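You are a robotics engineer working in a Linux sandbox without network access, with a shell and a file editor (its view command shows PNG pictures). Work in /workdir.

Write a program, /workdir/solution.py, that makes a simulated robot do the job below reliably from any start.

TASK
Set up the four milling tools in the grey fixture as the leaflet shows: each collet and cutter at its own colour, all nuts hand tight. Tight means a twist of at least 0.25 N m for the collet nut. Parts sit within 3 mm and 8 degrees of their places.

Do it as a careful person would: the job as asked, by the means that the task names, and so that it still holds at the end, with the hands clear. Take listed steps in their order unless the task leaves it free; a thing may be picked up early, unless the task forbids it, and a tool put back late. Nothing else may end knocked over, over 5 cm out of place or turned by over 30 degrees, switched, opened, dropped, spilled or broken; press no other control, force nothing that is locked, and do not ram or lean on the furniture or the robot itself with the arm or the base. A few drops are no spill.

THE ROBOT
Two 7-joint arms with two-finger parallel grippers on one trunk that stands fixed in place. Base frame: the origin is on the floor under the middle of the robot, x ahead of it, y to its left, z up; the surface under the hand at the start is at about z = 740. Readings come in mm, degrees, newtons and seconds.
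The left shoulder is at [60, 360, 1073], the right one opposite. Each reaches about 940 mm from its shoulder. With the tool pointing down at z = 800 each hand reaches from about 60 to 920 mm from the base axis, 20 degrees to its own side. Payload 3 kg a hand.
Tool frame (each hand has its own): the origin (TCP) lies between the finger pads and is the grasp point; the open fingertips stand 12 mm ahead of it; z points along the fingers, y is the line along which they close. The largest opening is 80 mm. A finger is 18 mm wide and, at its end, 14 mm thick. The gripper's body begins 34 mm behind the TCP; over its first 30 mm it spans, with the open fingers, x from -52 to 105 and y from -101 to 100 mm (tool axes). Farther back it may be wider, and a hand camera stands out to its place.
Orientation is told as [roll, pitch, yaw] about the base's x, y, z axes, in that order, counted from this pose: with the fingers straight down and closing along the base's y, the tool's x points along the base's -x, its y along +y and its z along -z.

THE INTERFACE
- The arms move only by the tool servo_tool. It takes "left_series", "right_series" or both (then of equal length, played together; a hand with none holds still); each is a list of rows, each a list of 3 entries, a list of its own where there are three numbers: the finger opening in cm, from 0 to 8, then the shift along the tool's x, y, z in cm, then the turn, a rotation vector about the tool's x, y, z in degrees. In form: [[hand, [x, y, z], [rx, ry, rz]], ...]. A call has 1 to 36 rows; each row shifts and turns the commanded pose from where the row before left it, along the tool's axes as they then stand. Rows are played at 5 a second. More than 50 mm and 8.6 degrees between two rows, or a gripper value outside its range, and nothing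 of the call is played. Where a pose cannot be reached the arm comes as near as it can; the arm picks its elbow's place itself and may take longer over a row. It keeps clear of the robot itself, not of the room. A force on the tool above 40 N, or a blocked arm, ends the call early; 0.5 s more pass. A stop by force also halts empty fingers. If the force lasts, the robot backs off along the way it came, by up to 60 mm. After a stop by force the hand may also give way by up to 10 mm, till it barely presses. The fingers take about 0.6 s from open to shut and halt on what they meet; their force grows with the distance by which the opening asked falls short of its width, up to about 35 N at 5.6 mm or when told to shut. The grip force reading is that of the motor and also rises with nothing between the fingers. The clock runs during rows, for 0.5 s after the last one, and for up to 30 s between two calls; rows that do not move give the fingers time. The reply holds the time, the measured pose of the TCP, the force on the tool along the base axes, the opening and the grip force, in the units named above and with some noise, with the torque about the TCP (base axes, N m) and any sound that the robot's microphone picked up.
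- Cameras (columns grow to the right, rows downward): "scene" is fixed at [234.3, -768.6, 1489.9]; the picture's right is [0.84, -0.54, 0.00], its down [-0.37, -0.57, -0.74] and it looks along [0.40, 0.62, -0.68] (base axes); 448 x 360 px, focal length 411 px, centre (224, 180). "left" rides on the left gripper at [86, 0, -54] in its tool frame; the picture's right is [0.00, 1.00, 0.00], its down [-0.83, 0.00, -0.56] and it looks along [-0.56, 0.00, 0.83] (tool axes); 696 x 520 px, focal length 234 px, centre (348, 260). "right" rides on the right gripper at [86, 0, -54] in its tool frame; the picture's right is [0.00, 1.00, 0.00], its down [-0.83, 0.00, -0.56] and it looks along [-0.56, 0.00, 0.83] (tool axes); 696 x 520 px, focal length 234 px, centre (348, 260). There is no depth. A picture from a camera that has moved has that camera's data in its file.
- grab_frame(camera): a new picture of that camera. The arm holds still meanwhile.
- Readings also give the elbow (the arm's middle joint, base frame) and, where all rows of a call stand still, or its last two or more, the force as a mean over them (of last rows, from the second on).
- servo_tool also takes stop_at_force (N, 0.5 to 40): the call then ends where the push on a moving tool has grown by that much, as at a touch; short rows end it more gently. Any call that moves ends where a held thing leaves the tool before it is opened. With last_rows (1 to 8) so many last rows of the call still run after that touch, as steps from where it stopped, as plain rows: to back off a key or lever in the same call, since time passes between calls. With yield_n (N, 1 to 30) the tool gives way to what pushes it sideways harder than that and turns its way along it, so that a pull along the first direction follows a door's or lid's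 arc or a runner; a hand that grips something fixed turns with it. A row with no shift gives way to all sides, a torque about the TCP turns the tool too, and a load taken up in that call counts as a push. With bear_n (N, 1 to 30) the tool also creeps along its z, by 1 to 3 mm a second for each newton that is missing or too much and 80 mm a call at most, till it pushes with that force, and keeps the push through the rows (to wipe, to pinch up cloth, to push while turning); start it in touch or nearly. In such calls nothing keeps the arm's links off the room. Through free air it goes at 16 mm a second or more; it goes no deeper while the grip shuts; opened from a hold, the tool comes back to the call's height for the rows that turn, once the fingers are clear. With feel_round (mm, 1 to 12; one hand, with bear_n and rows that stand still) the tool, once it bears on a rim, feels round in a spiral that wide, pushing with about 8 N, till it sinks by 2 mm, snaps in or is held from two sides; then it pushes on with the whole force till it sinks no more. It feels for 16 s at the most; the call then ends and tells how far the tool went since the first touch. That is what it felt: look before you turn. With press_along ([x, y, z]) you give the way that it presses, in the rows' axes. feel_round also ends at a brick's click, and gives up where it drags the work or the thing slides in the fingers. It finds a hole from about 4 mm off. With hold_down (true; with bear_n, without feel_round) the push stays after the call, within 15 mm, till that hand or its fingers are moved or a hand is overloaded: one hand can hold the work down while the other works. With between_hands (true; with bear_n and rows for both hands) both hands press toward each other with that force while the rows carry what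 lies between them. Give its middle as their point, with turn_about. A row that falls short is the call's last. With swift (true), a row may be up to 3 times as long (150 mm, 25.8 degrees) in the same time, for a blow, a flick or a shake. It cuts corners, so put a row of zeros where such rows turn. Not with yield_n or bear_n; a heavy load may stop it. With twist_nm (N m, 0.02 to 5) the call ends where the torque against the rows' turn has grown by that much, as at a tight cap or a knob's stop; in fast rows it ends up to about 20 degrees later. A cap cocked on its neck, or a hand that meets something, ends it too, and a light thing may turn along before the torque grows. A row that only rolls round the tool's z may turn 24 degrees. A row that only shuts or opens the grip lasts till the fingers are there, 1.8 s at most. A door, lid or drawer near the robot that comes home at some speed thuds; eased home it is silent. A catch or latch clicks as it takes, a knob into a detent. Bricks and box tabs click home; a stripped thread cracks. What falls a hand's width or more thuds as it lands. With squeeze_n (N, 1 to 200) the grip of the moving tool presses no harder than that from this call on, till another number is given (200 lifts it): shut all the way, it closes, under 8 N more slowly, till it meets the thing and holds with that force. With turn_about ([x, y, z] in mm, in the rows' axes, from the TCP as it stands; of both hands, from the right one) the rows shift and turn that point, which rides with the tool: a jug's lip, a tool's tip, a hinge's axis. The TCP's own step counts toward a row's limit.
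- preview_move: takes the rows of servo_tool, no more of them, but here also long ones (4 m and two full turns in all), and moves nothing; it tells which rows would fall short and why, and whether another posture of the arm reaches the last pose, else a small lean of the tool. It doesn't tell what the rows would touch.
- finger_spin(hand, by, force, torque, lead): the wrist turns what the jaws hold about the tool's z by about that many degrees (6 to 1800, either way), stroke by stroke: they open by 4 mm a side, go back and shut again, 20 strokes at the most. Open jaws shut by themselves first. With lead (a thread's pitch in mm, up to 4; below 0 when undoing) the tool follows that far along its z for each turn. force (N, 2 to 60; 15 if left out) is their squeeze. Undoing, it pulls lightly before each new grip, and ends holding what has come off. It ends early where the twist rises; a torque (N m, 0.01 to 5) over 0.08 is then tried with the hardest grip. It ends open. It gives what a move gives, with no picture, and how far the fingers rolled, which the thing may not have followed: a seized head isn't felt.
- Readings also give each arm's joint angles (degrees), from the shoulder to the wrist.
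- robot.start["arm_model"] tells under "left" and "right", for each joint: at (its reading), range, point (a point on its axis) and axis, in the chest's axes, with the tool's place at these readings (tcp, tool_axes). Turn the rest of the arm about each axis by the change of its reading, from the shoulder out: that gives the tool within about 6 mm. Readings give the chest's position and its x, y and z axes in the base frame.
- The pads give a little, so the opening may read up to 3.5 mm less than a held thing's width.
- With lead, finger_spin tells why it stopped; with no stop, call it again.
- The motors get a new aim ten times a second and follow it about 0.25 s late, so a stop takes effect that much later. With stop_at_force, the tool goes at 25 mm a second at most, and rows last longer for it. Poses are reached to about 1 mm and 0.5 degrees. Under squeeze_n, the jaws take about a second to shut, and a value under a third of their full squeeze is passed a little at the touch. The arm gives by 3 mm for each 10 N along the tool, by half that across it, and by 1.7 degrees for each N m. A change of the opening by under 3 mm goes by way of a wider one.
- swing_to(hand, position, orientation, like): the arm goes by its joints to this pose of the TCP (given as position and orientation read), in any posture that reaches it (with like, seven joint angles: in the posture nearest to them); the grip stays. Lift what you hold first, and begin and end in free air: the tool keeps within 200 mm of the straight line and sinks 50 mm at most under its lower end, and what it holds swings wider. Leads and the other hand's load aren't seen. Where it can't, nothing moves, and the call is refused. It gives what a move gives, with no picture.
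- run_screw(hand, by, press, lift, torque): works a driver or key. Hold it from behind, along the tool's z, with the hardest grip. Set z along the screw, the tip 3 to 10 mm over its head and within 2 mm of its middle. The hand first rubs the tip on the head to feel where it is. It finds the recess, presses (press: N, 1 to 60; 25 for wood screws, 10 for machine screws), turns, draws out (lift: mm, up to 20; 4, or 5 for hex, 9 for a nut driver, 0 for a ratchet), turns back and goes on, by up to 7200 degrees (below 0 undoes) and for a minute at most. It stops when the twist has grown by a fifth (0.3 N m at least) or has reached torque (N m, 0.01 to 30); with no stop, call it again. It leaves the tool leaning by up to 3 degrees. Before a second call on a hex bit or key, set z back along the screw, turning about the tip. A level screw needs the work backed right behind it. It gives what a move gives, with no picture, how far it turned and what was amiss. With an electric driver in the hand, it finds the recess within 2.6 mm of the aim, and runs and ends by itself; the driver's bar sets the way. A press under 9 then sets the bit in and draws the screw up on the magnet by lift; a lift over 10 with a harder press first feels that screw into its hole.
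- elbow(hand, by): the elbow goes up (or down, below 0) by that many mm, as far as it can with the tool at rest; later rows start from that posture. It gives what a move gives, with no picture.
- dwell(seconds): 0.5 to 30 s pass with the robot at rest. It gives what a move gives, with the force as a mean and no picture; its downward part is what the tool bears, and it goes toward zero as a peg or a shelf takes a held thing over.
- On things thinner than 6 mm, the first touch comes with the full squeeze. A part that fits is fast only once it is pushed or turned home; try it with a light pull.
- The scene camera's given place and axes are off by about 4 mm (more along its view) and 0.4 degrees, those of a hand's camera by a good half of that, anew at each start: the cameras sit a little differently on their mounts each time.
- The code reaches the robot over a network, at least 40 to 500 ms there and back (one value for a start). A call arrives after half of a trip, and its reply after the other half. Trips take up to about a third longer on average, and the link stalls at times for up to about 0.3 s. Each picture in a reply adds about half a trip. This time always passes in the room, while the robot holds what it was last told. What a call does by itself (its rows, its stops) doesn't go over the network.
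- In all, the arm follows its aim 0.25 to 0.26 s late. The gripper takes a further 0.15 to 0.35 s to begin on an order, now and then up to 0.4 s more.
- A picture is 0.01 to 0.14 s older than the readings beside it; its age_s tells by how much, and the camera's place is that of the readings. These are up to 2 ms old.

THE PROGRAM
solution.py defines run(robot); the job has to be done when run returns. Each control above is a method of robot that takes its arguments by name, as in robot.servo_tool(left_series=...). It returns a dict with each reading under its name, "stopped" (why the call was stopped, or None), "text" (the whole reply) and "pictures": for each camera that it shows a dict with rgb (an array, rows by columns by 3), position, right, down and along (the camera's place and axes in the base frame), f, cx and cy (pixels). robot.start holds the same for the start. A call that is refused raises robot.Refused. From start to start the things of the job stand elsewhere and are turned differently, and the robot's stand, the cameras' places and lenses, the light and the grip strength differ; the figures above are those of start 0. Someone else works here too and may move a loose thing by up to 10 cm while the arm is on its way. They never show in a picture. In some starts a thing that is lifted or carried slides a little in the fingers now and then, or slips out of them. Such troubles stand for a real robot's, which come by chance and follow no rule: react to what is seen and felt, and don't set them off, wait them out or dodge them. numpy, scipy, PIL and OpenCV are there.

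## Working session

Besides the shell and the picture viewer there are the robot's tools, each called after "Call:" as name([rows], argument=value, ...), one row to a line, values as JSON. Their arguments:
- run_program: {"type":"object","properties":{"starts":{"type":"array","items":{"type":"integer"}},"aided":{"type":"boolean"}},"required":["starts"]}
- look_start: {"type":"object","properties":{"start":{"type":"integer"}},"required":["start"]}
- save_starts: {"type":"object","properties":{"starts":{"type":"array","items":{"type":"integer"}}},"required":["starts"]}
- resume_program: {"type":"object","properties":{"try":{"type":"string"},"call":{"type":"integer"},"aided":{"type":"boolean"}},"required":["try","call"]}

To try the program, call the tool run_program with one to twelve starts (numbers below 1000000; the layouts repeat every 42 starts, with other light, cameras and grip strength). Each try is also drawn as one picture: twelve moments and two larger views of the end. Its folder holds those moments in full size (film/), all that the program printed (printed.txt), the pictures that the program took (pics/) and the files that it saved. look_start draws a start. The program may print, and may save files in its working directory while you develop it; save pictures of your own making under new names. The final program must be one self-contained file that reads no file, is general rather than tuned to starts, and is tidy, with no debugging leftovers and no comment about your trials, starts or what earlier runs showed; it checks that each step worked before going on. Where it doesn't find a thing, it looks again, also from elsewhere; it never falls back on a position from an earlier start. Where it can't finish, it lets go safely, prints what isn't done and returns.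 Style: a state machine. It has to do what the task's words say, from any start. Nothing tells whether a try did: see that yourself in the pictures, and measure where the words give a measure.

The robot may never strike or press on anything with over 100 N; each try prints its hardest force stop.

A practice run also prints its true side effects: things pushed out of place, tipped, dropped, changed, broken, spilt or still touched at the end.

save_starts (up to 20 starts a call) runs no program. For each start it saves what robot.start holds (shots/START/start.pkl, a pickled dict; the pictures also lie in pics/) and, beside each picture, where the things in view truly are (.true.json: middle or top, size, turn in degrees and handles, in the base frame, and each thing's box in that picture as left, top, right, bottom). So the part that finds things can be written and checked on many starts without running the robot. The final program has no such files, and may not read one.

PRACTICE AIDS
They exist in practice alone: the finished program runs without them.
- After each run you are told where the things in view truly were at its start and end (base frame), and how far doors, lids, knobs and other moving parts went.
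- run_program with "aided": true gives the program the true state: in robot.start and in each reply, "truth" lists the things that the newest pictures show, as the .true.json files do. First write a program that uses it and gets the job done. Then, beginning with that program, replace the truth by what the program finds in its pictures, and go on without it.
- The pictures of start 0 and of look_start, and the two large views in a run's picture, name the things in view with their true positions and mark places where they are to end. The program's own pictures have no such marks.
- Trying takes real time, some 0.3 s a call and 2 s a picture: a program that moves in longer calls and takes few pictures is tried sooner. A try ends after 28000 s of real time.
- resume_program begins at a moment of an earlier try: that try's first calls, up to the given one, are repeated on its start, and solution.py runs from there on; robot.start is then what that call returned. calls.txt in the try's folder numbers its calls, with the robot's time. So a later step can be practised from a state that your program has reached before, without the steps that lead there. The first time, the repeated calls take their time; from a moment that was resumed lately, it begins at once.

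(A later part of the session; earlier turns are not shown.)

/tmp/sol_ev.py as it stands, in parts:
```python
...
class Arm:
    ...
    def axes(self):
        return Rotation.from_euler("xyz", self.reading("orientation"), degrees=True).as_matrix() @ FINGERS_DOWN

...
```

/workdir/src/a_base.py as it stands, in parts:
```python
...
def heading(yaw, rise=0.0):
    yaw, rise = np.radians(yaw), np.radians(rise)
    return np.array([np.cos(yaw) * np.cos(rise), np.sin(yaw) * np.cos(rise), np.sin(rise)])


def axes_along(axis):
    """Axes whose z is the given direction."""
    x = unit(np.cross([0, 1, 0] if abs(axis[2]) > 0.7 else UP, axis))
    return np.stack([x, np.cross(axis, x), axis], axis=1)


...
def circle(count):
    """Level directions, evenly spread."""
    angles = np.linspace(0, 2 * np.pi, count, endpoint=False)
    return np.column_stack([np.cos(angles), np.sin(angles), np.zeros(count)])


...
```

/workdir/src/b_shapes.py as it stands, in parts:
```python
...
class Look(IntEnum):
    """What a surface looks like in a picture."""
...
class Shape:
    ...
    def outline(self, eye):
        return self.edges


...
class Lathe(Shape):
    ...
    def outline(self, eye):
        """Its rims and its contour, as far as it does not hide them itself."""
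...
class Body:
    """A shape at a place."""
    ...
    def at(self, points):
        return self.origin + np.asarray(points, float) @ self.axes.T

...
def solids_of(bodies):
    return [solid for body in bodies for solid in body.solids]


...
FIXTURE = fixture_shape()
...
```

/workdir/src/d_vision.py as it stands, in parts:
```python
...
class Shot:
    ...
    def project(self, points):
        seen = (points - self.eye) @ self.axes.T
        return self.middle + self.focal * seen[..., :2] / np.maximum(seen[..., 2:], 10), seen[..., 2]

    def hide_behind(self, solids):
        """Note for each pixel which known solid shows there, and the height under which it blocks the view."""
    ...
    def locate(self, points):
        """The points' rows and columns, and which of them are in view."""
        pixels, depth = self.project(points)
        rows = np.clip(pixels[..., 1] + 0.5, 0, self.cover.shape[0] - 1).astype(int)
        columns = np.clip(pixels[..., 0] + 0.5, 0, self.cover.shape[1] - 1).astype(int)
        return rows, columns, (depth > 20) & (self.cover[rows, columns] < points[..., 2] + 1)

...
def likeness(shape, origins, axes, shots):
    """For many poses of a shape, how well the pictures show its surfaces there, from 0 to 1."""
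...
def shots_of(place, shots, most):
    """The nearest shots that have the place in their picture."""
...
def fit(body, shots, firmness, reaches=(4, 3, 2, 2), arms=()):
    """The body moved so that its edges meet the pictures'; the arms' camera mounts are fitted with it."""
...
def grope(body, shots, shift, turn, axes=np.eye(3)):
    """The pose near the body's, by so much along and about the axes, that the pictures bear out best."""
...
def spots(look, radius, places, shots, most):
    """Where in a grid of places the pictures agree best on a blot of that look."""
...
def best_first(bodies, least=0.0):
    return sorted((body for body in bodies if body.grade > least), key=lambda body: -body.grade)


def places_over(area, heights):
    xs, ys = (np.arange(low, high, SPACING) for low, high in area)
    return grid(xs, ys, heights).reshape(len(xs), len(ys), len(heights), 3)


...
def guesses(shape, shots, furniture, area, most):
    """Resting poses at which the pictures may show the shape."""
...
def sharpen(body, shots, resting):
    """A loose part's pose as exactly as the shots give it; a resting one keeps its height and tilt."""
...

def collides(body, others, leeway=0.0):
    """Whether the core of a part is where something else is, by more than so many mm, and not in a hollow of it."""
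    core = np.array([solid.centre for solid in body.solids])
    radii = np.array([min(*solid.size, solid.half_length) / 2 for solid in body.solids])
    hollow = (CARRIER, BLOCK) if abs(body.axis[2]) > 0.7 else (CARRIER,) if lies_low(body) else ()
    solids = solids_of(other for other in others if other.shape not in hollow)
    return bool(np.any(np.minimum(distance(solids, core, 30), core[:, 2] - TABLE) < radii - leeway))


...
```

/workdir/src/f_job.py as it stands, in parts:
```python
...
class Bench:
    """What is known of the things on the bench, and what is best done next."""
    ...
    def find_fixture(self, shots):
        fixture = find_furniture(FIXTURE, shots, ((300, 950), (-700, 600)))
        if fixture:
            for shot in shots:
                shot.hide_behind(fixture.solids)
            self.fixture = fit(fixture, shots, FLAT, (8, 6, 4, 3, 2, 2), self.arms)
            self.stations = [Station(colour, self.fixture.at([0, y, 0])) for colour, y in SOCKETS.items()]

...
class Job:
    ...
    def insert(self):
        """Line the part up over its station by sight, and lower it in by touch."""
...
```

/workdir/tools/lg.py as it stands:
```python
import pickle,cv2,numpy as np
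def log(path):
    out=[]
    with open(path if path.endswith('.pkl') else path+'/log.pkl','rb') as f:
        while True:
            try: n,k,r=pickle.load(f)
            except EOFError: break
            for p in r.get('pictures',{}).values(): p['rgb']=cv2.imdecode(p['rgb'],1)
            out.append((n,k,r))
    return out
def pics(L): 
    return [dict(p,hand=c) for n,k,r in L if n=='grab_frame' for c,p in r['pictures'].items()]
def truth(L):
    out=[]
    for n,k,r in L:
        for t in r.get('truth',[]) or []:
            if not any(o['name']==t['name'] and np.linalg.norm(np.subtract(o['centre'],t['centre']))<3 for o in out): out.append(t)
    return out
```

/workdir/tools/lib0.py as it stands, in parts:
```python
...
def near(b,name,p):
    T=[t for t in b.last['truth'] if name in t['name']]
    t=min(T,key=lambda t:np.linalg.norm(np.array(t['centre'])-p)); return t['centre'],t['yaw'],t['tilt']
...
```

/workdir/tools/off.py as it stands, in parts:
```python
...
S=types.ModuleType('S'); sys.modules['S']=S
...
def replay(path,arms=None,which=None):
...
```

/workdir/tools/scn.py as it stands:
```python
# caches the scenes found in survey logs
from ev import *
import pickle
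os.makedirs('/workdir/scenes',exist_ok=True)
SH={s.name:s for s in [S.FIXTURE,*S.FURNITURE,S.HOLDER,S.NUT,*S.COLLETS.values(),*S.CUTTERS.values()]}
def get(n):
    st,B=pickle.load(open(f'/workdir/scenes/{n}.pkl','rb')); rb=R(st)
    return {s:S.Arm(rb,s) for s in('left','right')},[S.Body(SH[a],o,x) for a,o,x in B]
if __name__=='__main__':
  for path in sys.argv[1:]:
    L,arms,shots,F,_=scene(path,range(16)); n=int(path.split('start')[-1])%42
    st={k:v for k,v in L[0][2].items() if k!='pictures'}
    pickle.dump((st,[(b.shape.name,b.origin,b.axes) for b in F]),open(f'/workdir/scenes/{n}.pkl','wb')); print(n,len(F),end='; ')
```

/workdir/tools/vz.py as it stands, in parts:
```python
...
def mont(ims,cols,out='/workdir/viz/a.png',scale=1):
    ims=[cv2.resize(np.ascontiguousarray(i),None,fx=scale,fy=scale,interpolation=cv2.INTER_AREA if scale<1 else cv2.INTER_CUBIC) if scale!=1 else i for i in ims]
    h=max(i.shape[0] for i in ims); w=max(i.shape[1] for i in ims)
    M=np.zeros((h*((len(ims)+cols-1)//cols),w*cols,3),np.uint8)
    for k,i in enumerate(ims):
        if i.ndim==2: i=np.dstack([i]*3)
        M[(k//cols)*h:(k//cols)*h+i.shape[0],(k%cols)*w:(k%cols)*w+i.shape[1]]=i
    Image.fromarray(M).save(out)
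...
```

```bash
cd /workdir/tools && cat > miss.py <<'E'
# why a part was missed
from off import *
from scn import get
ims=[]
for n,name,pos in eval(sys.argv[1]):
    path=glob.glob(f'../runs/03[345]_start{n}')+glob.glob(f'../runs/011_start{n}')
    L,arms,shots=replay(path[0],which=range(16)); B=S.Bench(list(arms.values())); B.find_fixture(shots); F=get(n)[1]
    t=min(truth(L),key=lambda t:np.linalg.norm(np.subtract(t['centre'][:2],pos))); sh={'h':S.HOLDER,'n':S.NUT}[name]
    known=F[:4]+([b for b in F if b.shape is S.HOLDER] if name=='n' else [])
    for s in shots: s.hide_behind(S.solids_of(known))
    b=S.Body(sh,np.array(t['centre'],float),S.axes_along(S.heading(t['yaw'],90-t['tilt']))); near=S.shots_of(b.origin,shots,10)
    m=S.sharpen(b,near,True); print(n,t['centre'],t['yaw'],t['tilt'],'from truth',m.origin,m.axis,'g%.2f'%m.grade,'collides',[k.shape.name for k in known if S.collides(m,[k])],'like',S.likeness(sh,m.origin[None],m.axes[None],near), 'found near:',[(x.origin,x.axis) for x in F if x.shape is sh and np.linalg.norm(x.origin-b.origin)<90])
    G=S.best_first(S.guesses(sh,shots,F[:4],S.BENCH+B.fixture.origin[:2,None],20),0.3)
    for i,g in enumerate(G):
        if np.linalg.norm(g.origin-b.origin)<45 and i<45:
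            r=S.sharpen(g,near,True); print('    guess',i,g.origin,g.axis,round(g.grade,2),'->',r.origin.round(),r.axis,'%.2f'%r.grade)
    for s in near[:4]:
        u=s.project(b.origin)[0].astype(int); im=s.rgb.copy()
        e=b.shape.outline((s.eye-m.origin)@m.axes); P=m.at(e[:,:3]); P=P[s.locate(P)[2]]
        x0=np.clip(u[0]-70,0,696-140); y0=np.clip(u[1]-70,0,520-140); c=cv2.resize(im[y0:y0+140,x0:x0+140],None,fx=2,fy=2,interpolation=cv2.INTER_CUBIC)
        for p in s.project(P)[0][::2]: cv2.circle(c,tuple(((p-[x0,y0])*2+1).astype(int).tolist()),0,(255,0,255),-1)
        cv2.putText(c,str(n),(3,15),0,.5,(255,255,0),1); ims.append(c)
mont(ims,4,scale=0.8)
E
python3 miss.py "[(11,'h',(488,370)),(14,'h',(845,-69)),(3,'h',(489,251)),(26,'h',(517,74)),(27,'h',(698,273)),(29,'n',(848,-298))]"; cat /tmp/d33.txt | tail -5
```

```text
11 [488.0, 370.0, 763.0] 15.0 90 from truth [488.09 369.18 762.68] [ 0.97  0.26 -0.  ] g0.70 collides [] like [0.7] found near: []
    guess 7 [523.33 362.87 763.  ] [-1.  0.  0.] 0.57 -> [521. 369. 763.] [-1.    0.04 -0.01] 0.44
    guess 16 [517.49 358.87 761.  ] [-0.96  0.    0.28] 0.52 -> [520. 378. 761.] [-0.94 -0.21  0.27] 0.39
    guess 17 [516.44 387.55 761.  ] [-0.78 -0.57  0.28] 0.52 -> [528. 379. 761.] [-0.93 -0.25  0.27] 0.37
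    guess 33 [514.   372.54 798.  ] [ 0.  0. -1.] 0.41 -> [514. 373. 798.] [-0. -0. -1.] 0.33
14 [845.0, -69.0, 765.0] 79.0 90 from truth [844.34 -82.2  764.61] [0.73 0.69 0.  ] g0.40 collides [] like [0.5] found near: []
    guess 1 [871.83 -62.49 763.  ] [-0.98 -0.21  0.  ] 0.63 -> [871. -76. 764.] [-0.96  0.26  0.02] 0.52
    guess 3 [872.33 -87.81 763.  ] [-0.91  0.41  0.  ] 0.61 -> [871. -76. 764.] [-0.96  0.28  0.02] 0.52
    guess 4 [871.87 -87.61 761.  ] [-0.88  0.39  0.28] 0.6 -> [867. -75. 761.] [-0.94  0.24  0.24] 0.50
    guess 5 [871.34 -62.59 761.  ] [-0.94 -0.2   0.28] 0.6 -> [867. -70. 761.] [-0.94 -0.23  0.27] 0.47
    guess 20 [843.45 -77.86 798.  ] [ 0.  0. -1.] 0.5 -> [840. -72. 798.] [ 0.  0. -1.] 0.36
    guess 26 [805.91 -89.14 763.  ] [0.91 0.41 0.  ] 0.45 -> [810. -90. 763.] [0.86 0.51 0.01] 0.32
    guess 27 [827.09 -72.76 761.  ] [-0.1  -0.96  0.28] 0.45 -> [841. -64. 761.] [-0.38 -0.89  0.25] 0.35
3 [489.0, 251.0, 763.0] 13.0 90 from truth [488.83 251.08 762.55] [0.97 0.23 0.  ] g0.67 collides [] like [0.65] found near: [(array([513.76, 258.93, 762.82]), array([-0.93, -0.36, -0.02]))]
    guess 15 [518.32 244.78 763.  ] [-1.  0.  0.] 0.55 -> [514. 259. 763.] [-0.93 -0.36 -0.02] 0.50
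    guess 21 [516.74 249.86 761.  ] [-0.88 -0.39  0.28] 0.53 -> [518. 254. 761.] [-0.86 -0.44  0.26] 0.41
26 [517.0, 74.0, 763.0] 97.0 90 from truth [516.6   74.87 762.66] [-0.11  0.99  0.01] g0.66 collides [] like [0.68] found near: []
    guess 1 [526.1   30.94 763.  ] [ 0.1  -0.99  0.  ] 0.6 -> [530.  31. 763.] [ 0.03 -1.   -0.02] 0.48
    guess 2 [524.77  73.58 761.  ] [-0.1   0.96  0.28] 0.6 -> [517.  74. 761.] [-0.12  0.96  0.25] 0.54
    guess 3 [527.48  73.65 763.  ] [-0.31  0.95  0.  ] 0.59 -> [517.  75. 763.] [-0.11  0.99  0.01] 0.66
    guess 5 [526.15  30.44 761.  ] [ 0.1  -0.96  0.28] 0.57 -> [530.  40. 760.] [ 0.16 -0.95  0.26] 0.45
    guess 23 [495.63 107.94 763.  ] [ 0.5  -0.87  0.  ] 0.49 -> [513. 103. 763.] [ 0.13 -0.99 -0.01] 0.50
    guess 24 [521.79  75.34 798.  ] [ 0.  0. -1.] 0.47 -> [516.  72. 798.] [ 0.  0. -1.] 0.32
    guess 26 [495.88  96.83 761.  ] [ 0.48 -0.83  0.28] 0.46 -> [514.  96. 760.] [ 0.14 -0.95  0.27] 0.47
27 [698.0, 273.0, 763.0] -153.0 90 from truth [697.66 272.97 763.56] [-0.89 -0.45 -0.  ] g0.66 collides [] like [0.68] found near: []
    guess 8 [679.56 246.84 763.  ] [0.67 0.74 0.  ] 0.57 -> [673. 259. 762.] [ 0.89  0.45 -0.01] 0.46
    guess 11 [676.84 255.42 761.  ] [0.88 0.39 0.28] 0.56 -> [677. 262. 761.] [0.85 0.45 0.27] 0.40
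    guess 23 [675.05 272.55 763.  ] [0.91 0.41 0.  ] 0.52 -> [674. 259. 763.] [0.83 0.56 0.  ] 0.45
    guess 33 [675.51 272.76 761.  ] [0.88 0.39 0.28] 0.47 -> [676. 262. 761.] [0.86 0.44 0.25] 0.41
29 [848.0, -298.0, 752.0] -80.0 0 from truth [ 848.19 -298.04  752.12] [ 0. -0.  1.] g0.66 collides [] like [0.64] found near: []
    guess 37 [ 849.81 -310.21  752.5 ] [ 0.  0. -1.] 0.4 -> [ 848. -297.  752.] [ 0. -0. -1.] 0.49
8 59s r3 l4 [holder@760,82 w28.0 l3] l3 [holder@710,-43 w16.0 r6] r3 | r1 r1 r1 r1 | r0 r0 r0 r0 | r2 r3 r2/20 r2/20 |
9 46s r3 r8 [holder@822,231 w16.0 l5] l3 [holder@704,80 w16.0 l5] l3 | l1 r2 r1 r1 | r0 r0 r0 r0 | r2 r2/20 l2 r5 |
10 54s r4 l7 [holder@808,176 w16.0 l4] l3 [holder@722,-31 w16.0 l9] l2 | r2 r1 r1 r1 | r0 r0 r0 r0 | r2 r2/20 r3/20 r3/30 |
11 18s r2 l4 [holder@762,135 w16.0 l6] l3 **STUCK []**
14 20s l4 r6 [holder@529,45 w28.0 r2] r2 **STUCK []**
```

View /workdir/viz/a.png

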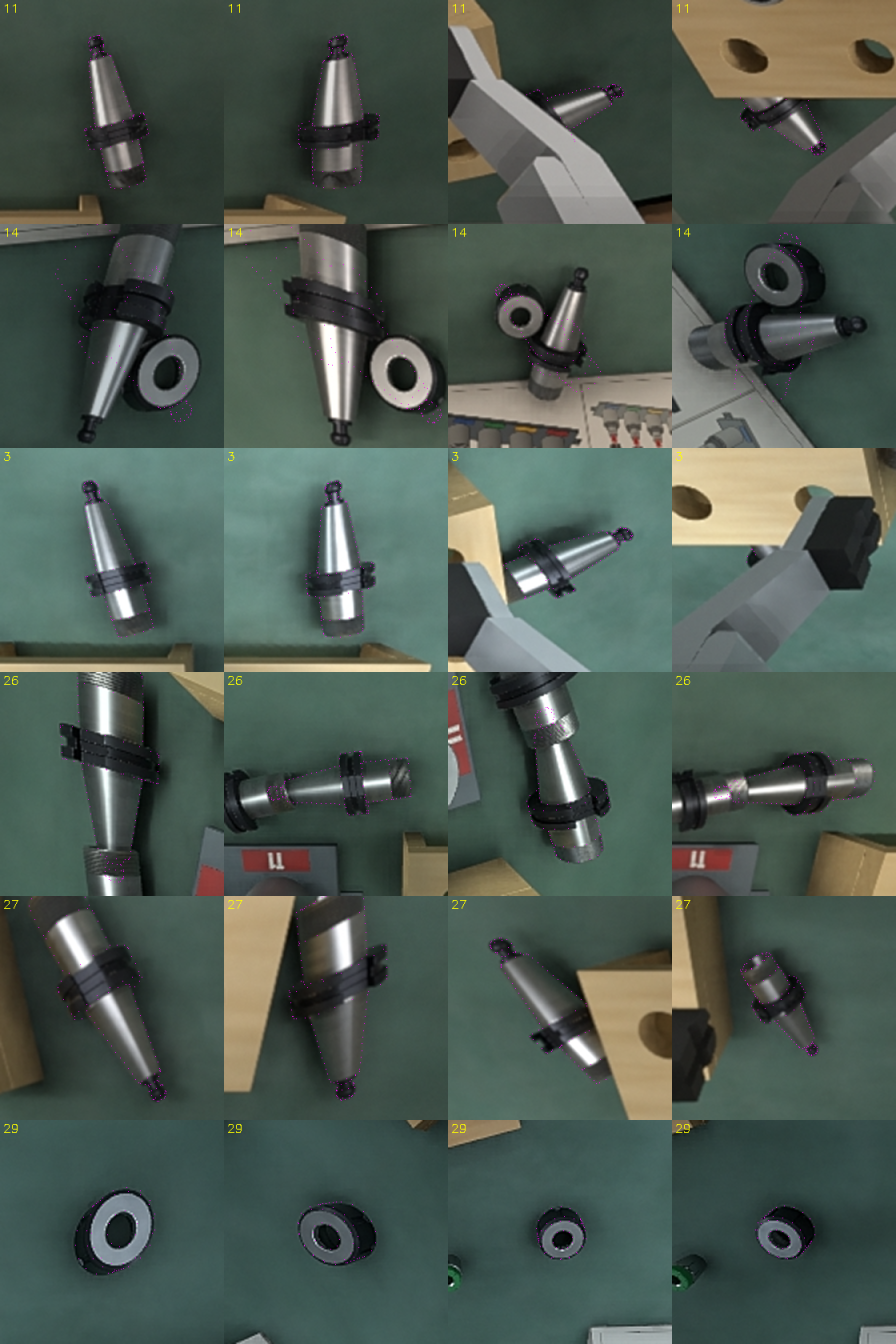

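```bash
cd /workdir/tools && cat > /tmp/d4.py <<'E'
import sys; sys.path.insert(0,'/workdir/tools')
from off import *
from scn import get
L,arms,shots=replay('../runs/035_start30',which=range(16))
G=S.best_first(S.guesses(S.FIXTURE,shots,[],((300,950),(-700,600)),10))
for g in G[:5]:
    a=S.grope(g,shots,np.array([12,12,0]),4*S.UP); m=S.fit(a,shots,S.FLAT,(8,6,4,3,2)); print(g.origin,g.axes[:,0],'%.2f'%g.grade,'->',a.origin,a.axes[:,0],m.origin,m.axes[:,0],'%.3f'%m.grade,S.likeness(S.FIXTURE,m.origin[None],m.axes[None],shots))
m=S.fit(S.fit(S.grope(G[0],shots,np.array([12,12,0]),4*S.UP),shots,S.FLAT,(8,6,4,3,2)),shots,S.FLAT,(8,6,4,3,2,2),list(arms.values())); print(m.origin,m.grade,[a.mount_error for a in arms.values()])
ims=[]
for s in (shots[3],shots[12]):
    im=s.rgb.copy(); P=m.at(S.FIXTURE.edges[:,:3])
    for p in s.project(P)[0]: cv2.circle(im,tuple(p.astype(int).tolist()),0,(255,0,255),-1)
    ims.append(im[:450])
L,arms,shots=replay('../runs/035_start29',which=range(16)); B=S.Bench(list(arms.values())); B.find_fixture(shots); F=get(29)[1]
for s in shots: s.hide_behind(S.solids_of(F[:8]))
area=S.BENCH+B.fixture.origin[:2,None]
sp=S.spots(S.Look.STEEL,20,S.places_over(area,[764.5]),shots,80); print([p[:2].round().tolist() for p in sp][:45]); print([i for i,p in enumerate(sp) if np.linalg.norm(p[:2]-[848,-298])<20])
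ims+=[shots[10].rgb[:450],shots[10].looks[:450,:,S.Look.STEEL]]
mont(ims,2,scale=0.85)
E
python3 /tmp/d4.py
```

```text
[ 630.   -167.87  740.  ] [1. 0. 0.] 0.67 -> [ 630.36 -167.98  740.  ] [1.   0.01 0.  ] [ 630.9  -169.13  740.  ] [1.   0.01 0.  ] 0.464 [0.67]
[ 630.   -182.53  740.  ] [1. 0. 0.] 0.55 -> [ 629.6  -172.21  740.  ] [1. 0. 0.] [ 630.53 -172.09  740.  ] [1.   0.01 0.  ] 0.462 [0.66]
[ 630.  -133.2  740. ] [1. 0. 0.] 0.50 -> [ 629.43 -136.75  740.  ] [1. 0. 0.] [ 630.38 -136.91  740.  ] [1.   0.01 0.  ] 0.370 [0.5]
[ 585.74 -399.56  740.  ] [-0.98  0.21  0.  ] 0.34 -> [ 582.79 -386.88  740.  ] [-0.98  0.22  0.  ] [ 582.19 -386.92  740.  ] [-0.98  0.22 -0.  ] 0.286 [0.36]
[ 573.74 -423.56  740.  ] [-0.98  0.21  0.  ] 0.33 -> [ 576.07 -415.91  740.  ] [-0.97  0.26  0.  ] [ 576.08 -417.24  740.  ] [-0.97  0.25  0.  ] 0.274 [0.35]
[ 630.57 -170.35  740.  ] 0.7033426783777523 [array([-1.13, -0.48,  5.89,  0.04,  0.13,  0.08]), array([-2.71, -0.92,  1.45,  0.09, -0.39, -0.12])]
[[1159.0, 493.0], [1159.0, 465.0], [1159.0, 521.0], [295.0, 585.0], [1159.0, 585.0], [1159.0, 249.0], [1159.0, 221.0], [1159.0, 557.0], [1159.0, 277.0], [295.0, 409.0], [1131.0, 585.0], [1159.0, 345.0], [1159.0, 385.0], [1159.0, 437.0], [1159.0, -563.0], [295.0, 557.0], [295.0, 437.0], [1159.0, -591.0], [875.0, -67.0], [295.0, 381.0], [295.0, 529.0], [1159.0, 317.0], [1159.0, -535.0], [819.0, -155.0], [747.0, -35.0], [1159.0, 193.0], [1147.0, 409.0], [295.0, 465.0], [319.0, 573.0], [295.0, 501.0], [1103.0, 585.0], [1159.0, -619.0], [843.0, -295.0], [1159.0, -647.0], [319.0, 545.0], [1131.0, 557.0], [1159.0, -507.0], [1139.0, 365.0], [295.0, 353.0], [1135.0, 505.0], [1159.0, -479.0], [319.0, 397.0], [1135.0, 477.0], [1159.0, -675.0], [1135.0, 261.0]]
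[32]
```

View /workdir/viz/a.png

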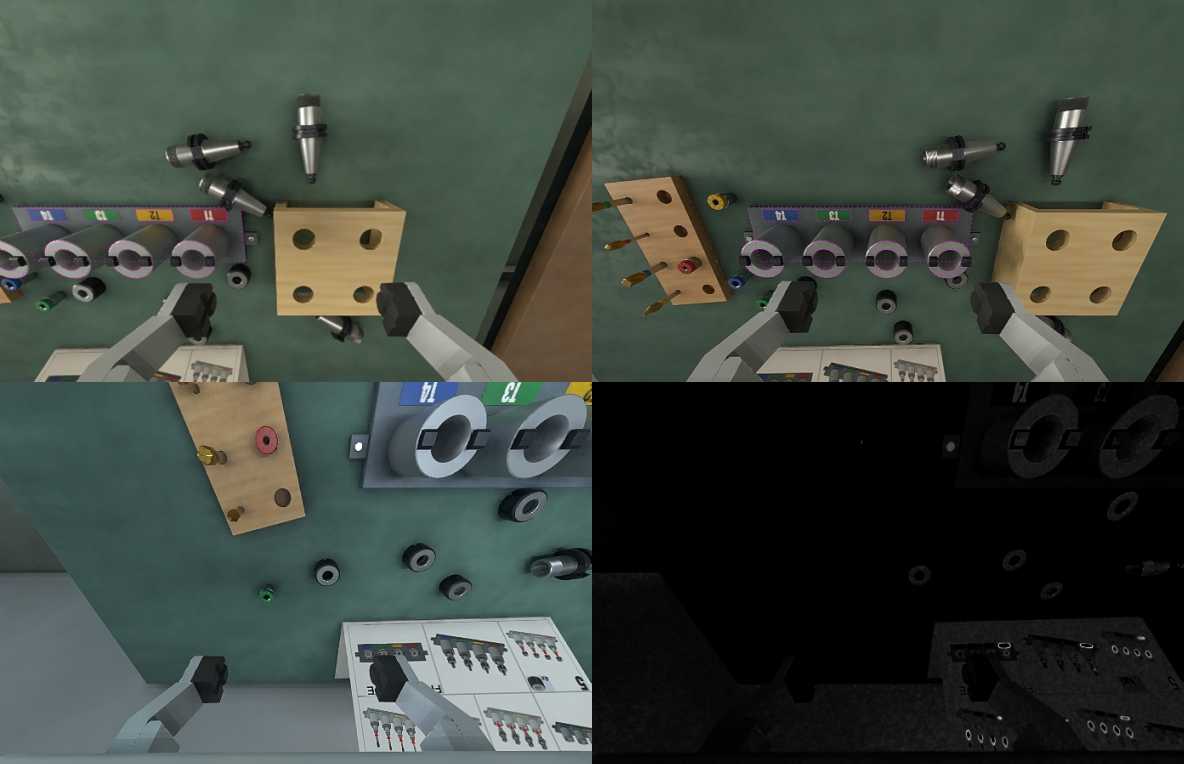

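```bash
cd /workdir; wc -l src/*.py; cat src/a_base.py src/b_shapes.py
```

```text
   82 src/a_base.py
  312 src/b_shapes.py
  192 src/c_arm.py
  363 src/d_vision.py
  173 src/e_plan.py
  605 src/f_job.py
 1727 total
"""Sets up four milling tools in the fixture: holders, collets, cutters, then nuts.

Things are found by fitting models of their shapes to pictures from the hand cameras. A state machine (Job) then
takes the parts one at a time, lowers each into its place by touch and checks it before it goes on.

Lengths are in mm and angles in degrees, in the robot's base frame unless said otherwise.
"""
from collections import Counter
from contextlib import suppress
from dataclasses import dataclass, field, replace
from enum import Enum, IntEnum, auto
from functools import cache
from itertools import islice, product

import cv2
import numpy as np
from scipy import ndimage
from scipy.spatial.transform import Rotation

# ---------------------------------------------------------------- geometry

TABLE = 740.0
UP = np.array([0.0, 0.0, 1.0])
FINGERS_DOWN = np.diag([-1.0, 1.0, -1.0])


class Setback(Exception):
    """A step did not work out; the state machine looks again and carries on."""


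def unit(v):
    v = np.asarray(v, float)
    return v / np.maximum(np.linalg.norm(v, axis=-1, keepdims=True), 1e-9)


def turned(vector):
    """The rotation matrix of a rotation vector."""
    return Rotation.from_rotvec(vector, degrees=True).as_matrix()


def turn_between(a, b):
    """The rotation vector that leads from axes a to axes b."""
    return Rotation.from_matrix(b @ np.swapaxes(a, -1, -2)).as_rotvec(degrees=True)


def angle_between(a, b):
    return np.degrees(np.arccos(np.clip(np.sum(a * b, axis=-1), -1, 1)))


def heading(yaw, rise=0.0):
    yaw, rise = np.radians(yaw), np.radians(rise)
    return np.array([np.cos(yaw) * np.cos(rise), np.sin(yaw) * np.cos(rise), np.sin(rise)])


def axes_along(axis):
    """Axes whose z is the given direction."""
    x = unit(np.cross([0, 1, 0] if abs(axis[2]) > 0.7 else UP, axis))
    return np.stack([x, np.cross(axis, x), axis], axis=1)


def tool_axes(yaw, lean=0.0):
    """The tool pointing down, leant about its closing line (camera up above 0), then turned."""
    angles = np.stack(np.broadcast_arrays(yaw, lean), axis=-1)
    return Rotation.from_euler("ZY", angles, degrees=True).as_matrix() @ FINGERS_DOWN


def tilting(axis, tilt):
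    """The least turn that brings an axis to this angle from the vertical."""
    return turned(unit(np.cross(UP, axis) + [1e-9, 0, 0]) * (tilt - angle_between(axis, UP)))


def circle(count):
    """Level directions, evenly spread."""
    angles = np.linspace(0, 2 * np.pi, count, endpoint=False)
    return np.column_stack([np.cos(angles), np.sin(angles), np.zeros(count)])


def grid(*ranges):
    """All combinations of the given values, one a row."""
    return np.stack(np.meshgrid(*ranges, indexing="ij"), axis=-1).reshape(-1, len(ranges)).astype(float)


# ---------------------------------------------------------------- shapes

class Look(IntEnum):
    """What a surface looks like in a picture."""
    RED = 0
    YELLOW = auto()
    GREEN = auto()
    BLUE = auto()
    GOLD = auto()
    WOOD = auto()
    PAPER = auto()
    BENCH = auto()
    STEEL = auto()
    POLISHED = auto()            # bright where it faces up; else it mirrors the bench
    BLACK = auto()
    GREY = auto()
    NOT_WOOD = auto()
    ANY = auto()


COLOURS = (Look.RED, Look.YELLOW, Look.GREEN, Look.BLUE)


@dataclass
class Solid:
    """A box (size: half its width and depth) or a rod (size: its radius at either end)."""
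    centre: np.ndarray
    axes: np.ndarray
    half_length: float
    size: tuple
    is_rod: bool
    look: Look

    @classmethod
    def box(cls, low, high, look=Look.ANY):
        half = np.subtract(high, low) / 2
        return cls(low + half, np.eye(3), half[2], tuple(half[:2]), False, look)

    @classmethod
    def rod(cls, low, high, radii, y=0.0):
        return cls(np.array([0, y, (low + high) / 2]), np.eye(3), (high - low) / 2, radii, True, Look.ANY)

    def moved(self, origin, axes):
        return replace(self, centre=origin + axes @ self.centre, axes=axes @ self.axes)

    def ends(self):
        """The outlines of its two end faces."""
        if self.is_rod:
            rims = np.multiply.outer(self.size, circle(16))
        else:
            rims = np.stack([grid([-1, 1], [-1, 1], [0]) * [*self.size, 0]] * 2)
        return self.centre + (rims + np.multiply.outer([[-1], [1]], UP * self.half_length)) @ self.axes.T

    def distance(self, points):
        x, y, z = ((points - self.centre) @ self.axes).T
        if self.is_rod:
            gaps = [np.hypot(x, y) - np.interp(z, [-self.half_length, self.half_length], self.size)]
        else:
            gaps = [np.abs(x) - self.size[0], np.abs(y) - self.size[1]]
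        gaps = np.array(gaps + [np.abs(z) - self.half_length])
        return np.sqrt((np.maximum(gaps, 0) ** 2).sum(axis=0)) + np.minimum(gaps.max(axis=0), 0)


def distance(solids, points, cap):
    """How far the points are from the solids, counted up to cap."""
    flat = points.reshape(-1, 3)
    gap = np.full(len(flat), float(cap))
    x, y, z = flat.T.copy()
    for solid in solids:
        corners = solid.ends().reshape(-1, 3)
        low, high = corners.min(axis=0) - cap, corners.max(axis=0) + cap
        near = np.flatnonzero((z < high[2]) & (x > low[0]) & (x < high[0]) & (y > low[1]) & (y < high[1]))
        if len(near):
            gap[near] = np.minimum(gap[near], solid.distance(flat[near]))
    return gap.reshape(points.shape[:-1])


def line(start, end, spacing=5.0):
    """Points along an edge, each with the edge's direction."""
    step = np.subtract(end, start, dtype=float)
    n = int(np.ceil(np.linalg.norm(step) / spacing))
    return np.hstack([start + np.outer(np.arange(n) + 0.5, step / n), np.tile(unit(step), (n, 1))])


def rim(centre, radius, count):
    return np.hstack([centre + radius * circle(count), np.cross(UP, circle(count))])


def rectangle(xs, ys, z, spacing=5.0):
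    corners = grid(xs, ys, [z])[[0, 1, 3, 2, 0]]
    return np.vstack([line(a, b, spacing) for a, b in zip(corners, corners[1:])])


def patch(points, look, normals=UP):
    """Points on a surface, each with its normal and its look."""
    return np.column_stack([points[:, :3], np.broadcast_to(normals, (len(points), 3)), np.full(len(points), look)])


@dataclass(eq=False)
class Shape:
    """A thing in its own frame: what it fills, how it looks, and how it can rest."""
    name: str
    solids: list
    skin: np.ndarray
    edges: np.ndarray
    mark: tuple                  # its most telling spot: place, look and radius
    rests: tuple = ((0, 0),)     # tilt of its z, and height of its origin above what bears it

    def outline(self, eye):
        return self.edges


@dataclass(eq=False)
class Lathe(Shape):
    """A part that is round about its z."""
    profile: np.ndarray = None   # height and radius, from the foot round the outside to the top
    stands: bool = False         # whether it is safe upright on the bench
    grips: tuple = ()            # holds across it: height, width, how far past the axis the pads must reach, cost
    pinches: tuple = ()          # holds along it: height, width and the TCP's distance from the axis

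    @classmethod
    def of(cls, name, faces, **more):
        """Faces are the profile's corners, each with the look of the face that ends there."""
        profile = np.array([face[:2] for face in faces], float)
        solids, skin = [], []
        for (z0, r0), (z1, r1), (_, _, look) in zip(profile, profile[1:], faces[1:]):
            if z1 > z0:
                solids.append(Solid.rod(z0, z1, (r0, r1)))
            if look is not None:
                share = np.tile([0.2, 0.8, 0.5], 4)[:, None]
                points = circle(12) * (r0 + (r1 - r0) * share) + UP * (z0 + (z1 - z0) * share)
                skin.append(patch(points, look, unit(circle(12) * (z1 - z0) - UP * (r1 - r0))))
        edges = np.vstack([rim(UP * z, r, int(12 + r)) for z, r in profile if r > 0])
        return cls(name, solids, np.vstack(skin), edges, profile=profile, **more)

    @property
    def foot(self):
        return self.profile[0, 0]

    @property
    def top(self):
        return self.profile[-1, 0]

    @property
    def hull(self):
        """Points all round it."""
        return np.vstack([solid.ends().reshape(-1, 3)[::2] for solid in self.solids])

    def outline(self, eye):
        """Its rims and its contour, as far as it does not hide them itself."""
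        edges = [self.edges]
        for (z0, r0), (z1, r1) in zip(self.profile, self.profile[1:]):
            spread = (r0 + (r1 - r0) * (eye[2] - z0) / max(z1 - z0, 1e-6)) / max(np.hypot(*eye[:2]), 1e-6)
            if z1 > z0 and abs(spread) < 1:
                for sign in (-1, 1):
                    out = heading(np.degrees(np.arctan2(eye[1], eye[0]) + sign * np.arccos(spread)))
                    edges.append(line(out * r0 + UP * z0, out * r1 + UP * z1, 2.0))
        edges = np.vstack(edges)
        rays = edges[:, None, :3] + unit(eye - edges[:, :3])[:, None] * np.geomspace(1.5, 70, 16)[:, None]
        radius = np.interp(rays[..., 2], *self.profile[1:-1].T, left=0, right=0)
        return edges[(np.hypot(rays[..., 0], rays[..., 1]) > radius - 0.2).all(axis=1)]


@dataclass(eq=False)
class Body:
    """A shape at a place."""
    shape: Shape
    origin: np.ndarray
    axes: np.ndarray
    grade: float = 0.0           # how well the pictures bear it out

    @property
    def axis(self):
        return self.axes[:, 2]

    @property
    def solids(self):
        return [solid.moved(self.origin, self.axes) for solid in self.shape.solids]

    def at(self, points):
        return self.origin + np.asarray(points, float) @ self.axes.T

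    def within(self, place, axes):
        """The body as seen from a frame."""
        return replace(self, origin=(self.origin - place) @ axes, axes=axes.T @ self.axes)

    def carried(self, place, axes):
        """The body that is given in a frame, with that frame at this pose."""
        return replace(self, origin=place + axes @ self.origin, axes=axes @ self.axes)


def solids_of(bodies):
    return [solid for body in bodies for solid in body.solids]


# ---------------------------------------------------------------- the things of the job

SOCKETS = dict(zip(COLOURS, (135.6, 45.2, -45.2, -135.6)))
PLATE_TOP, SOCKET_TOP, KEY_TOP = 11.6, 79.5, 88.0
HOLE_FLOOR = 6.0
BENCH = np.array([[-385, 480], [-660, 660]])   # its extent about the fixture, which is bolted to it


def fixture_shape():
    solids = [Solid.box((-60, -190, 0), (44, 190, PLATE_TOP), Look.GREY), Solid.box((-20, -209, 0), (4, 209, 9))]
    skin, edges = [], [rectangle((-60, 44), (-190, 190), PLATE_TOP, 8)]
    for colour, y in SOCKETS.items():
        top = np.array([0, y, SOCKET_TOP])
        solids += [Solid.rod(PLATE_TOP, SOCKET_TOP, (30.4, 30.4), y),
                   Solid.box(top + [-8, -30.5, 0], (8, y + 30.5, KEY_TOP)),
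                   Solid.box((-57, y - 31, PLATE_TOP), (-35, y + 31, PLATE_TOP + 0.1), colour)]
        skin += [patch(grid([-51, -41], y + np.array([-25, -18, 18, 25]), [PLATE_TOP]), colour),
                 patch(top + 24 * circle(4), Look.STEEL)]
        rims = np.vstack([rim(top, 30.4, 48), rim(top, 17.3, 32)])
        edges += [rims[np.abs(rims[:, 0]) > 12], rectangle((-56, -36), (y - 30, y + 30), PLATE_TOP)]
    mark = ((-46, SOCKETS[Look.YELLOW], PLATE_TOP), Look.YELLOW, 20)
    return Shape("fixture", solids, np.vstack(skin), np.vstack(edges), mark)


def wooden_shape(name, x, y, height):
    def border(margin):
        return rectangle((-x - margin, x + margin), (-y - margin, y + margin), height, 25)

    skin = [patch(border(-4), Look.WOOD), patch(border(-18), Look.WOOD), patch(border(8), Look.NOT_WOOD)]
    return Shape(name, [Solid.box((-x, -y, 0), (x, y, height), Look.WOOD)], np.vstack(skin),
                 rectangle((-x, x), (-y, y), height, 8), ((0, 0, height), Look.WOOD, 50))


def leaflet_shape():
    face = turned([0, 20, 0])
    solids = [Solid.box((0, -212, 0), (90, 212, 284)).moved(np.zeros(3), face)]
    skin = [patch(grid([0], np.linspace(-200, 200, 15), [12, 110, 125]) @ face.T, Look.PAPER),
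            patch(grid([-12, -30], np.linspace(-200, 200, 15), [0]), Look.BENCH),
            patch(grid([0, 15, 30], [-240, -225, 225, 240], [0]), Look.BENCH)]
    edges = [line((0, -210, 0), (0, 210, 0), 10)] + [line((0, y, 0), face @ (0, y, 150), 8) for y in (-210, 210)]
    return Shape("leaflet", solids, np.vstack(skin), np.vstack(edges), ((55, 0, 15), Look.PAPER, 60))


def collet_shape(colour, bore):
    faces = [(-17, bore, None), (-17, 9, Look.STEEL), (9.5, 11.9, Look.ANY), (17, 12, colour), (17, bore + 1.3, colour)]
    return Lathe.of(f"{colour.name.lower()} collet", faces, mark=((0, 0, 14), colour, 10),
                    rests=((0, 17), (84, 11), (180, 17)), stands=True, grips=((18, 24, 6, 0), (0, 22, 3.5, 1)),
                    pinches=((0, 34, 5), (0, 34, 9)))


def cutter_shape(colour, shank, head):
    """The head is the profile of the cutting end."""
    faces = [(-35, 0, None), (-35, shank - 0.6, None), (-34.2, shank, None), (5, shank, None), (10.3, shank, colour),
             (11.5, shank, None), *[(z, r, Look.GOLD if r > 5 else None) for z, r in head], (head[-1][0], 0, None)]
    width = 2 * max(r for _, r in head)
    return Lathe.of(f"{colour.name.lower()} cutter", faces, mark=((0, 0, 20), Look.GOLD, 6),
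                    rests=((0, 35), (87, width / 2 - 0.8)), grips=((20, width, 3.5, 0),))


FIXTURE = fixture_shape()
CARRIER, BLOCK = wooden_shape("carrier", 90, 90, 70), wooden_shape("block", 120, 55, 20)
CARRIER_HOLES = grid([-47.5, 47.5], [-47.5, 47.5], [64])    # where a holder's origin is when it stands in one
CARRIER_ROOF = 52.0                                         # under this height it is open at two sides
FURNITURE = (CARRIER, BLOCK, leaflet_shape())
HOLDER = Lathe.of(
    "tool holder",
    [(-58, 0, None), (-58, 3.3, None), (-55.5, 5.4, None), (-50.2, 5.2, Look.BLACK), (-46.6, 3.5, None),
     (-42.2, 8.7, None), (6.2, 15.8, Look.STEEL), (6.2, 24.6, Look.BLACK), (21.8, 24.6, Look.BLACK),
     (21.8, 15.9, Look.BLACK), (43.3, 15.9, Look.STEEL), (58, 15.1, Look.STEEL), (58, 12.3, Look.STEEL)],
    mark=((0, 0, 13), Look.BLACK, 16), rests=((90, 23), (74, 21), (0, 58), (180, 58)),
    grips=((41, 32, 12, 0), (50, 31, 12, 4), (14, 49, 3.5, 1), (-8, 28, 7, 1), (-20, 25, 12, 4)),
    pinches=((14, 16, 30),))
NUT = Lathe.of(
    "collet nut",
    [(-12.5, 16, None), (-12.5, 20.8, Look.BLACK), (10, 20.7, Look.BLACK), (12.5, 18.3, None),
     (12.5, 8.9, Look.POLISHED)],
    mark=((0, 0, 12), Look.STEEL, 20), rests=((0, 12.5), (90, 21), (180, 12.5)),
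    stands=True, grips=((11, 42, 9, 0), (0, 42, 6, 1), (-11, 42, 9, 2)))
SHANKS = dict(zip(COLOURS, (3, 4, 5, 6)))
HEADS = dict(zip(COLOURS, ([(13.5, 4.4), (22, 6), (26.6, 5.6), (31, 2.6)], [(14.3, 6.7), (20.5, 7), (36, 1.9)],
                           [(13.5, 5.7), (35, 5.7)], [(14.3, 7.8), (33, 7.4)])))
COLLETS = {colour: collet_shape(colour, SHANKS[colour]) for colour in COLOURS}
CUTTERS = {colour: cutter_shape(colour, SHANKS[colour], HEADS[colour]) for colour in COLOURS}


# ---------------------------------------------------------------- the hand

def loft(near, far, spacing):
    """Points on a tapered block, given its two end faces as (x from, x to, y from, y to, z)."""
    near, far = np.array(near, float), np.array(far, float)
    levels = np.linspace(0, 1, int(np.ceil(abs(far[4] - near[4]) / spacing)) + 1)
    points = []
    for share in levels:
        x0, x1, y0, y1, z = near + (far - near) * share
        face = grid(*[np.linspace(a, b, int(np.ceil((b - a) / spacing)) + 1) for a, b in ((x0, x1), (y0, y1))], [z])
        border = np.isin(face[:, 0], (x0, x1)) | np.isin(face[:, 1], (y0, y1))
        points.append(face[border | (share == 0)])
    return np.vstack(points)


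FINGER = (loft((-9, 9, 0, 14, 12), (-9, 9, 0, 16, -8), 7), loft((-9, 9, 3, 16, -8), (-10.5, 10.5, 8, 26, -36), 10))


def fingers(opening, pieces=FINGER):
    """Points on both fingers in the tool's frame, for one opening or many."""
    finger = np.vstack(pieces) + np.multiply.outer(opening, [[0, 0.5, 0]])
    return np.concatenate([finger, finger * [1, -1, 1]], axis=-2)


HAND = np.vstack([loft((-16, 16, -101, 101, -35), (-32, 32, -101, 101, -98), 16),
                  loft((-52, -29, -16, 16, -40), (-52, -29, -16, 16, -88), 16),
                  loft((71, 106, -15, 15, -47), (71, 106, -15, 15, -85), 12),
                  loft((40, 72, -8, 8, -72), (25, 57, -8, 8, -92), 16),
                  grid([0], [0], [-105, -130, -160]).repeat(16, axis=0) + np.tile(46 * circle(16), (3, 1)),
                  loft((-35, 35, -90, 90, -108), (-35, 35, -90, 90, -150), 25)])
```

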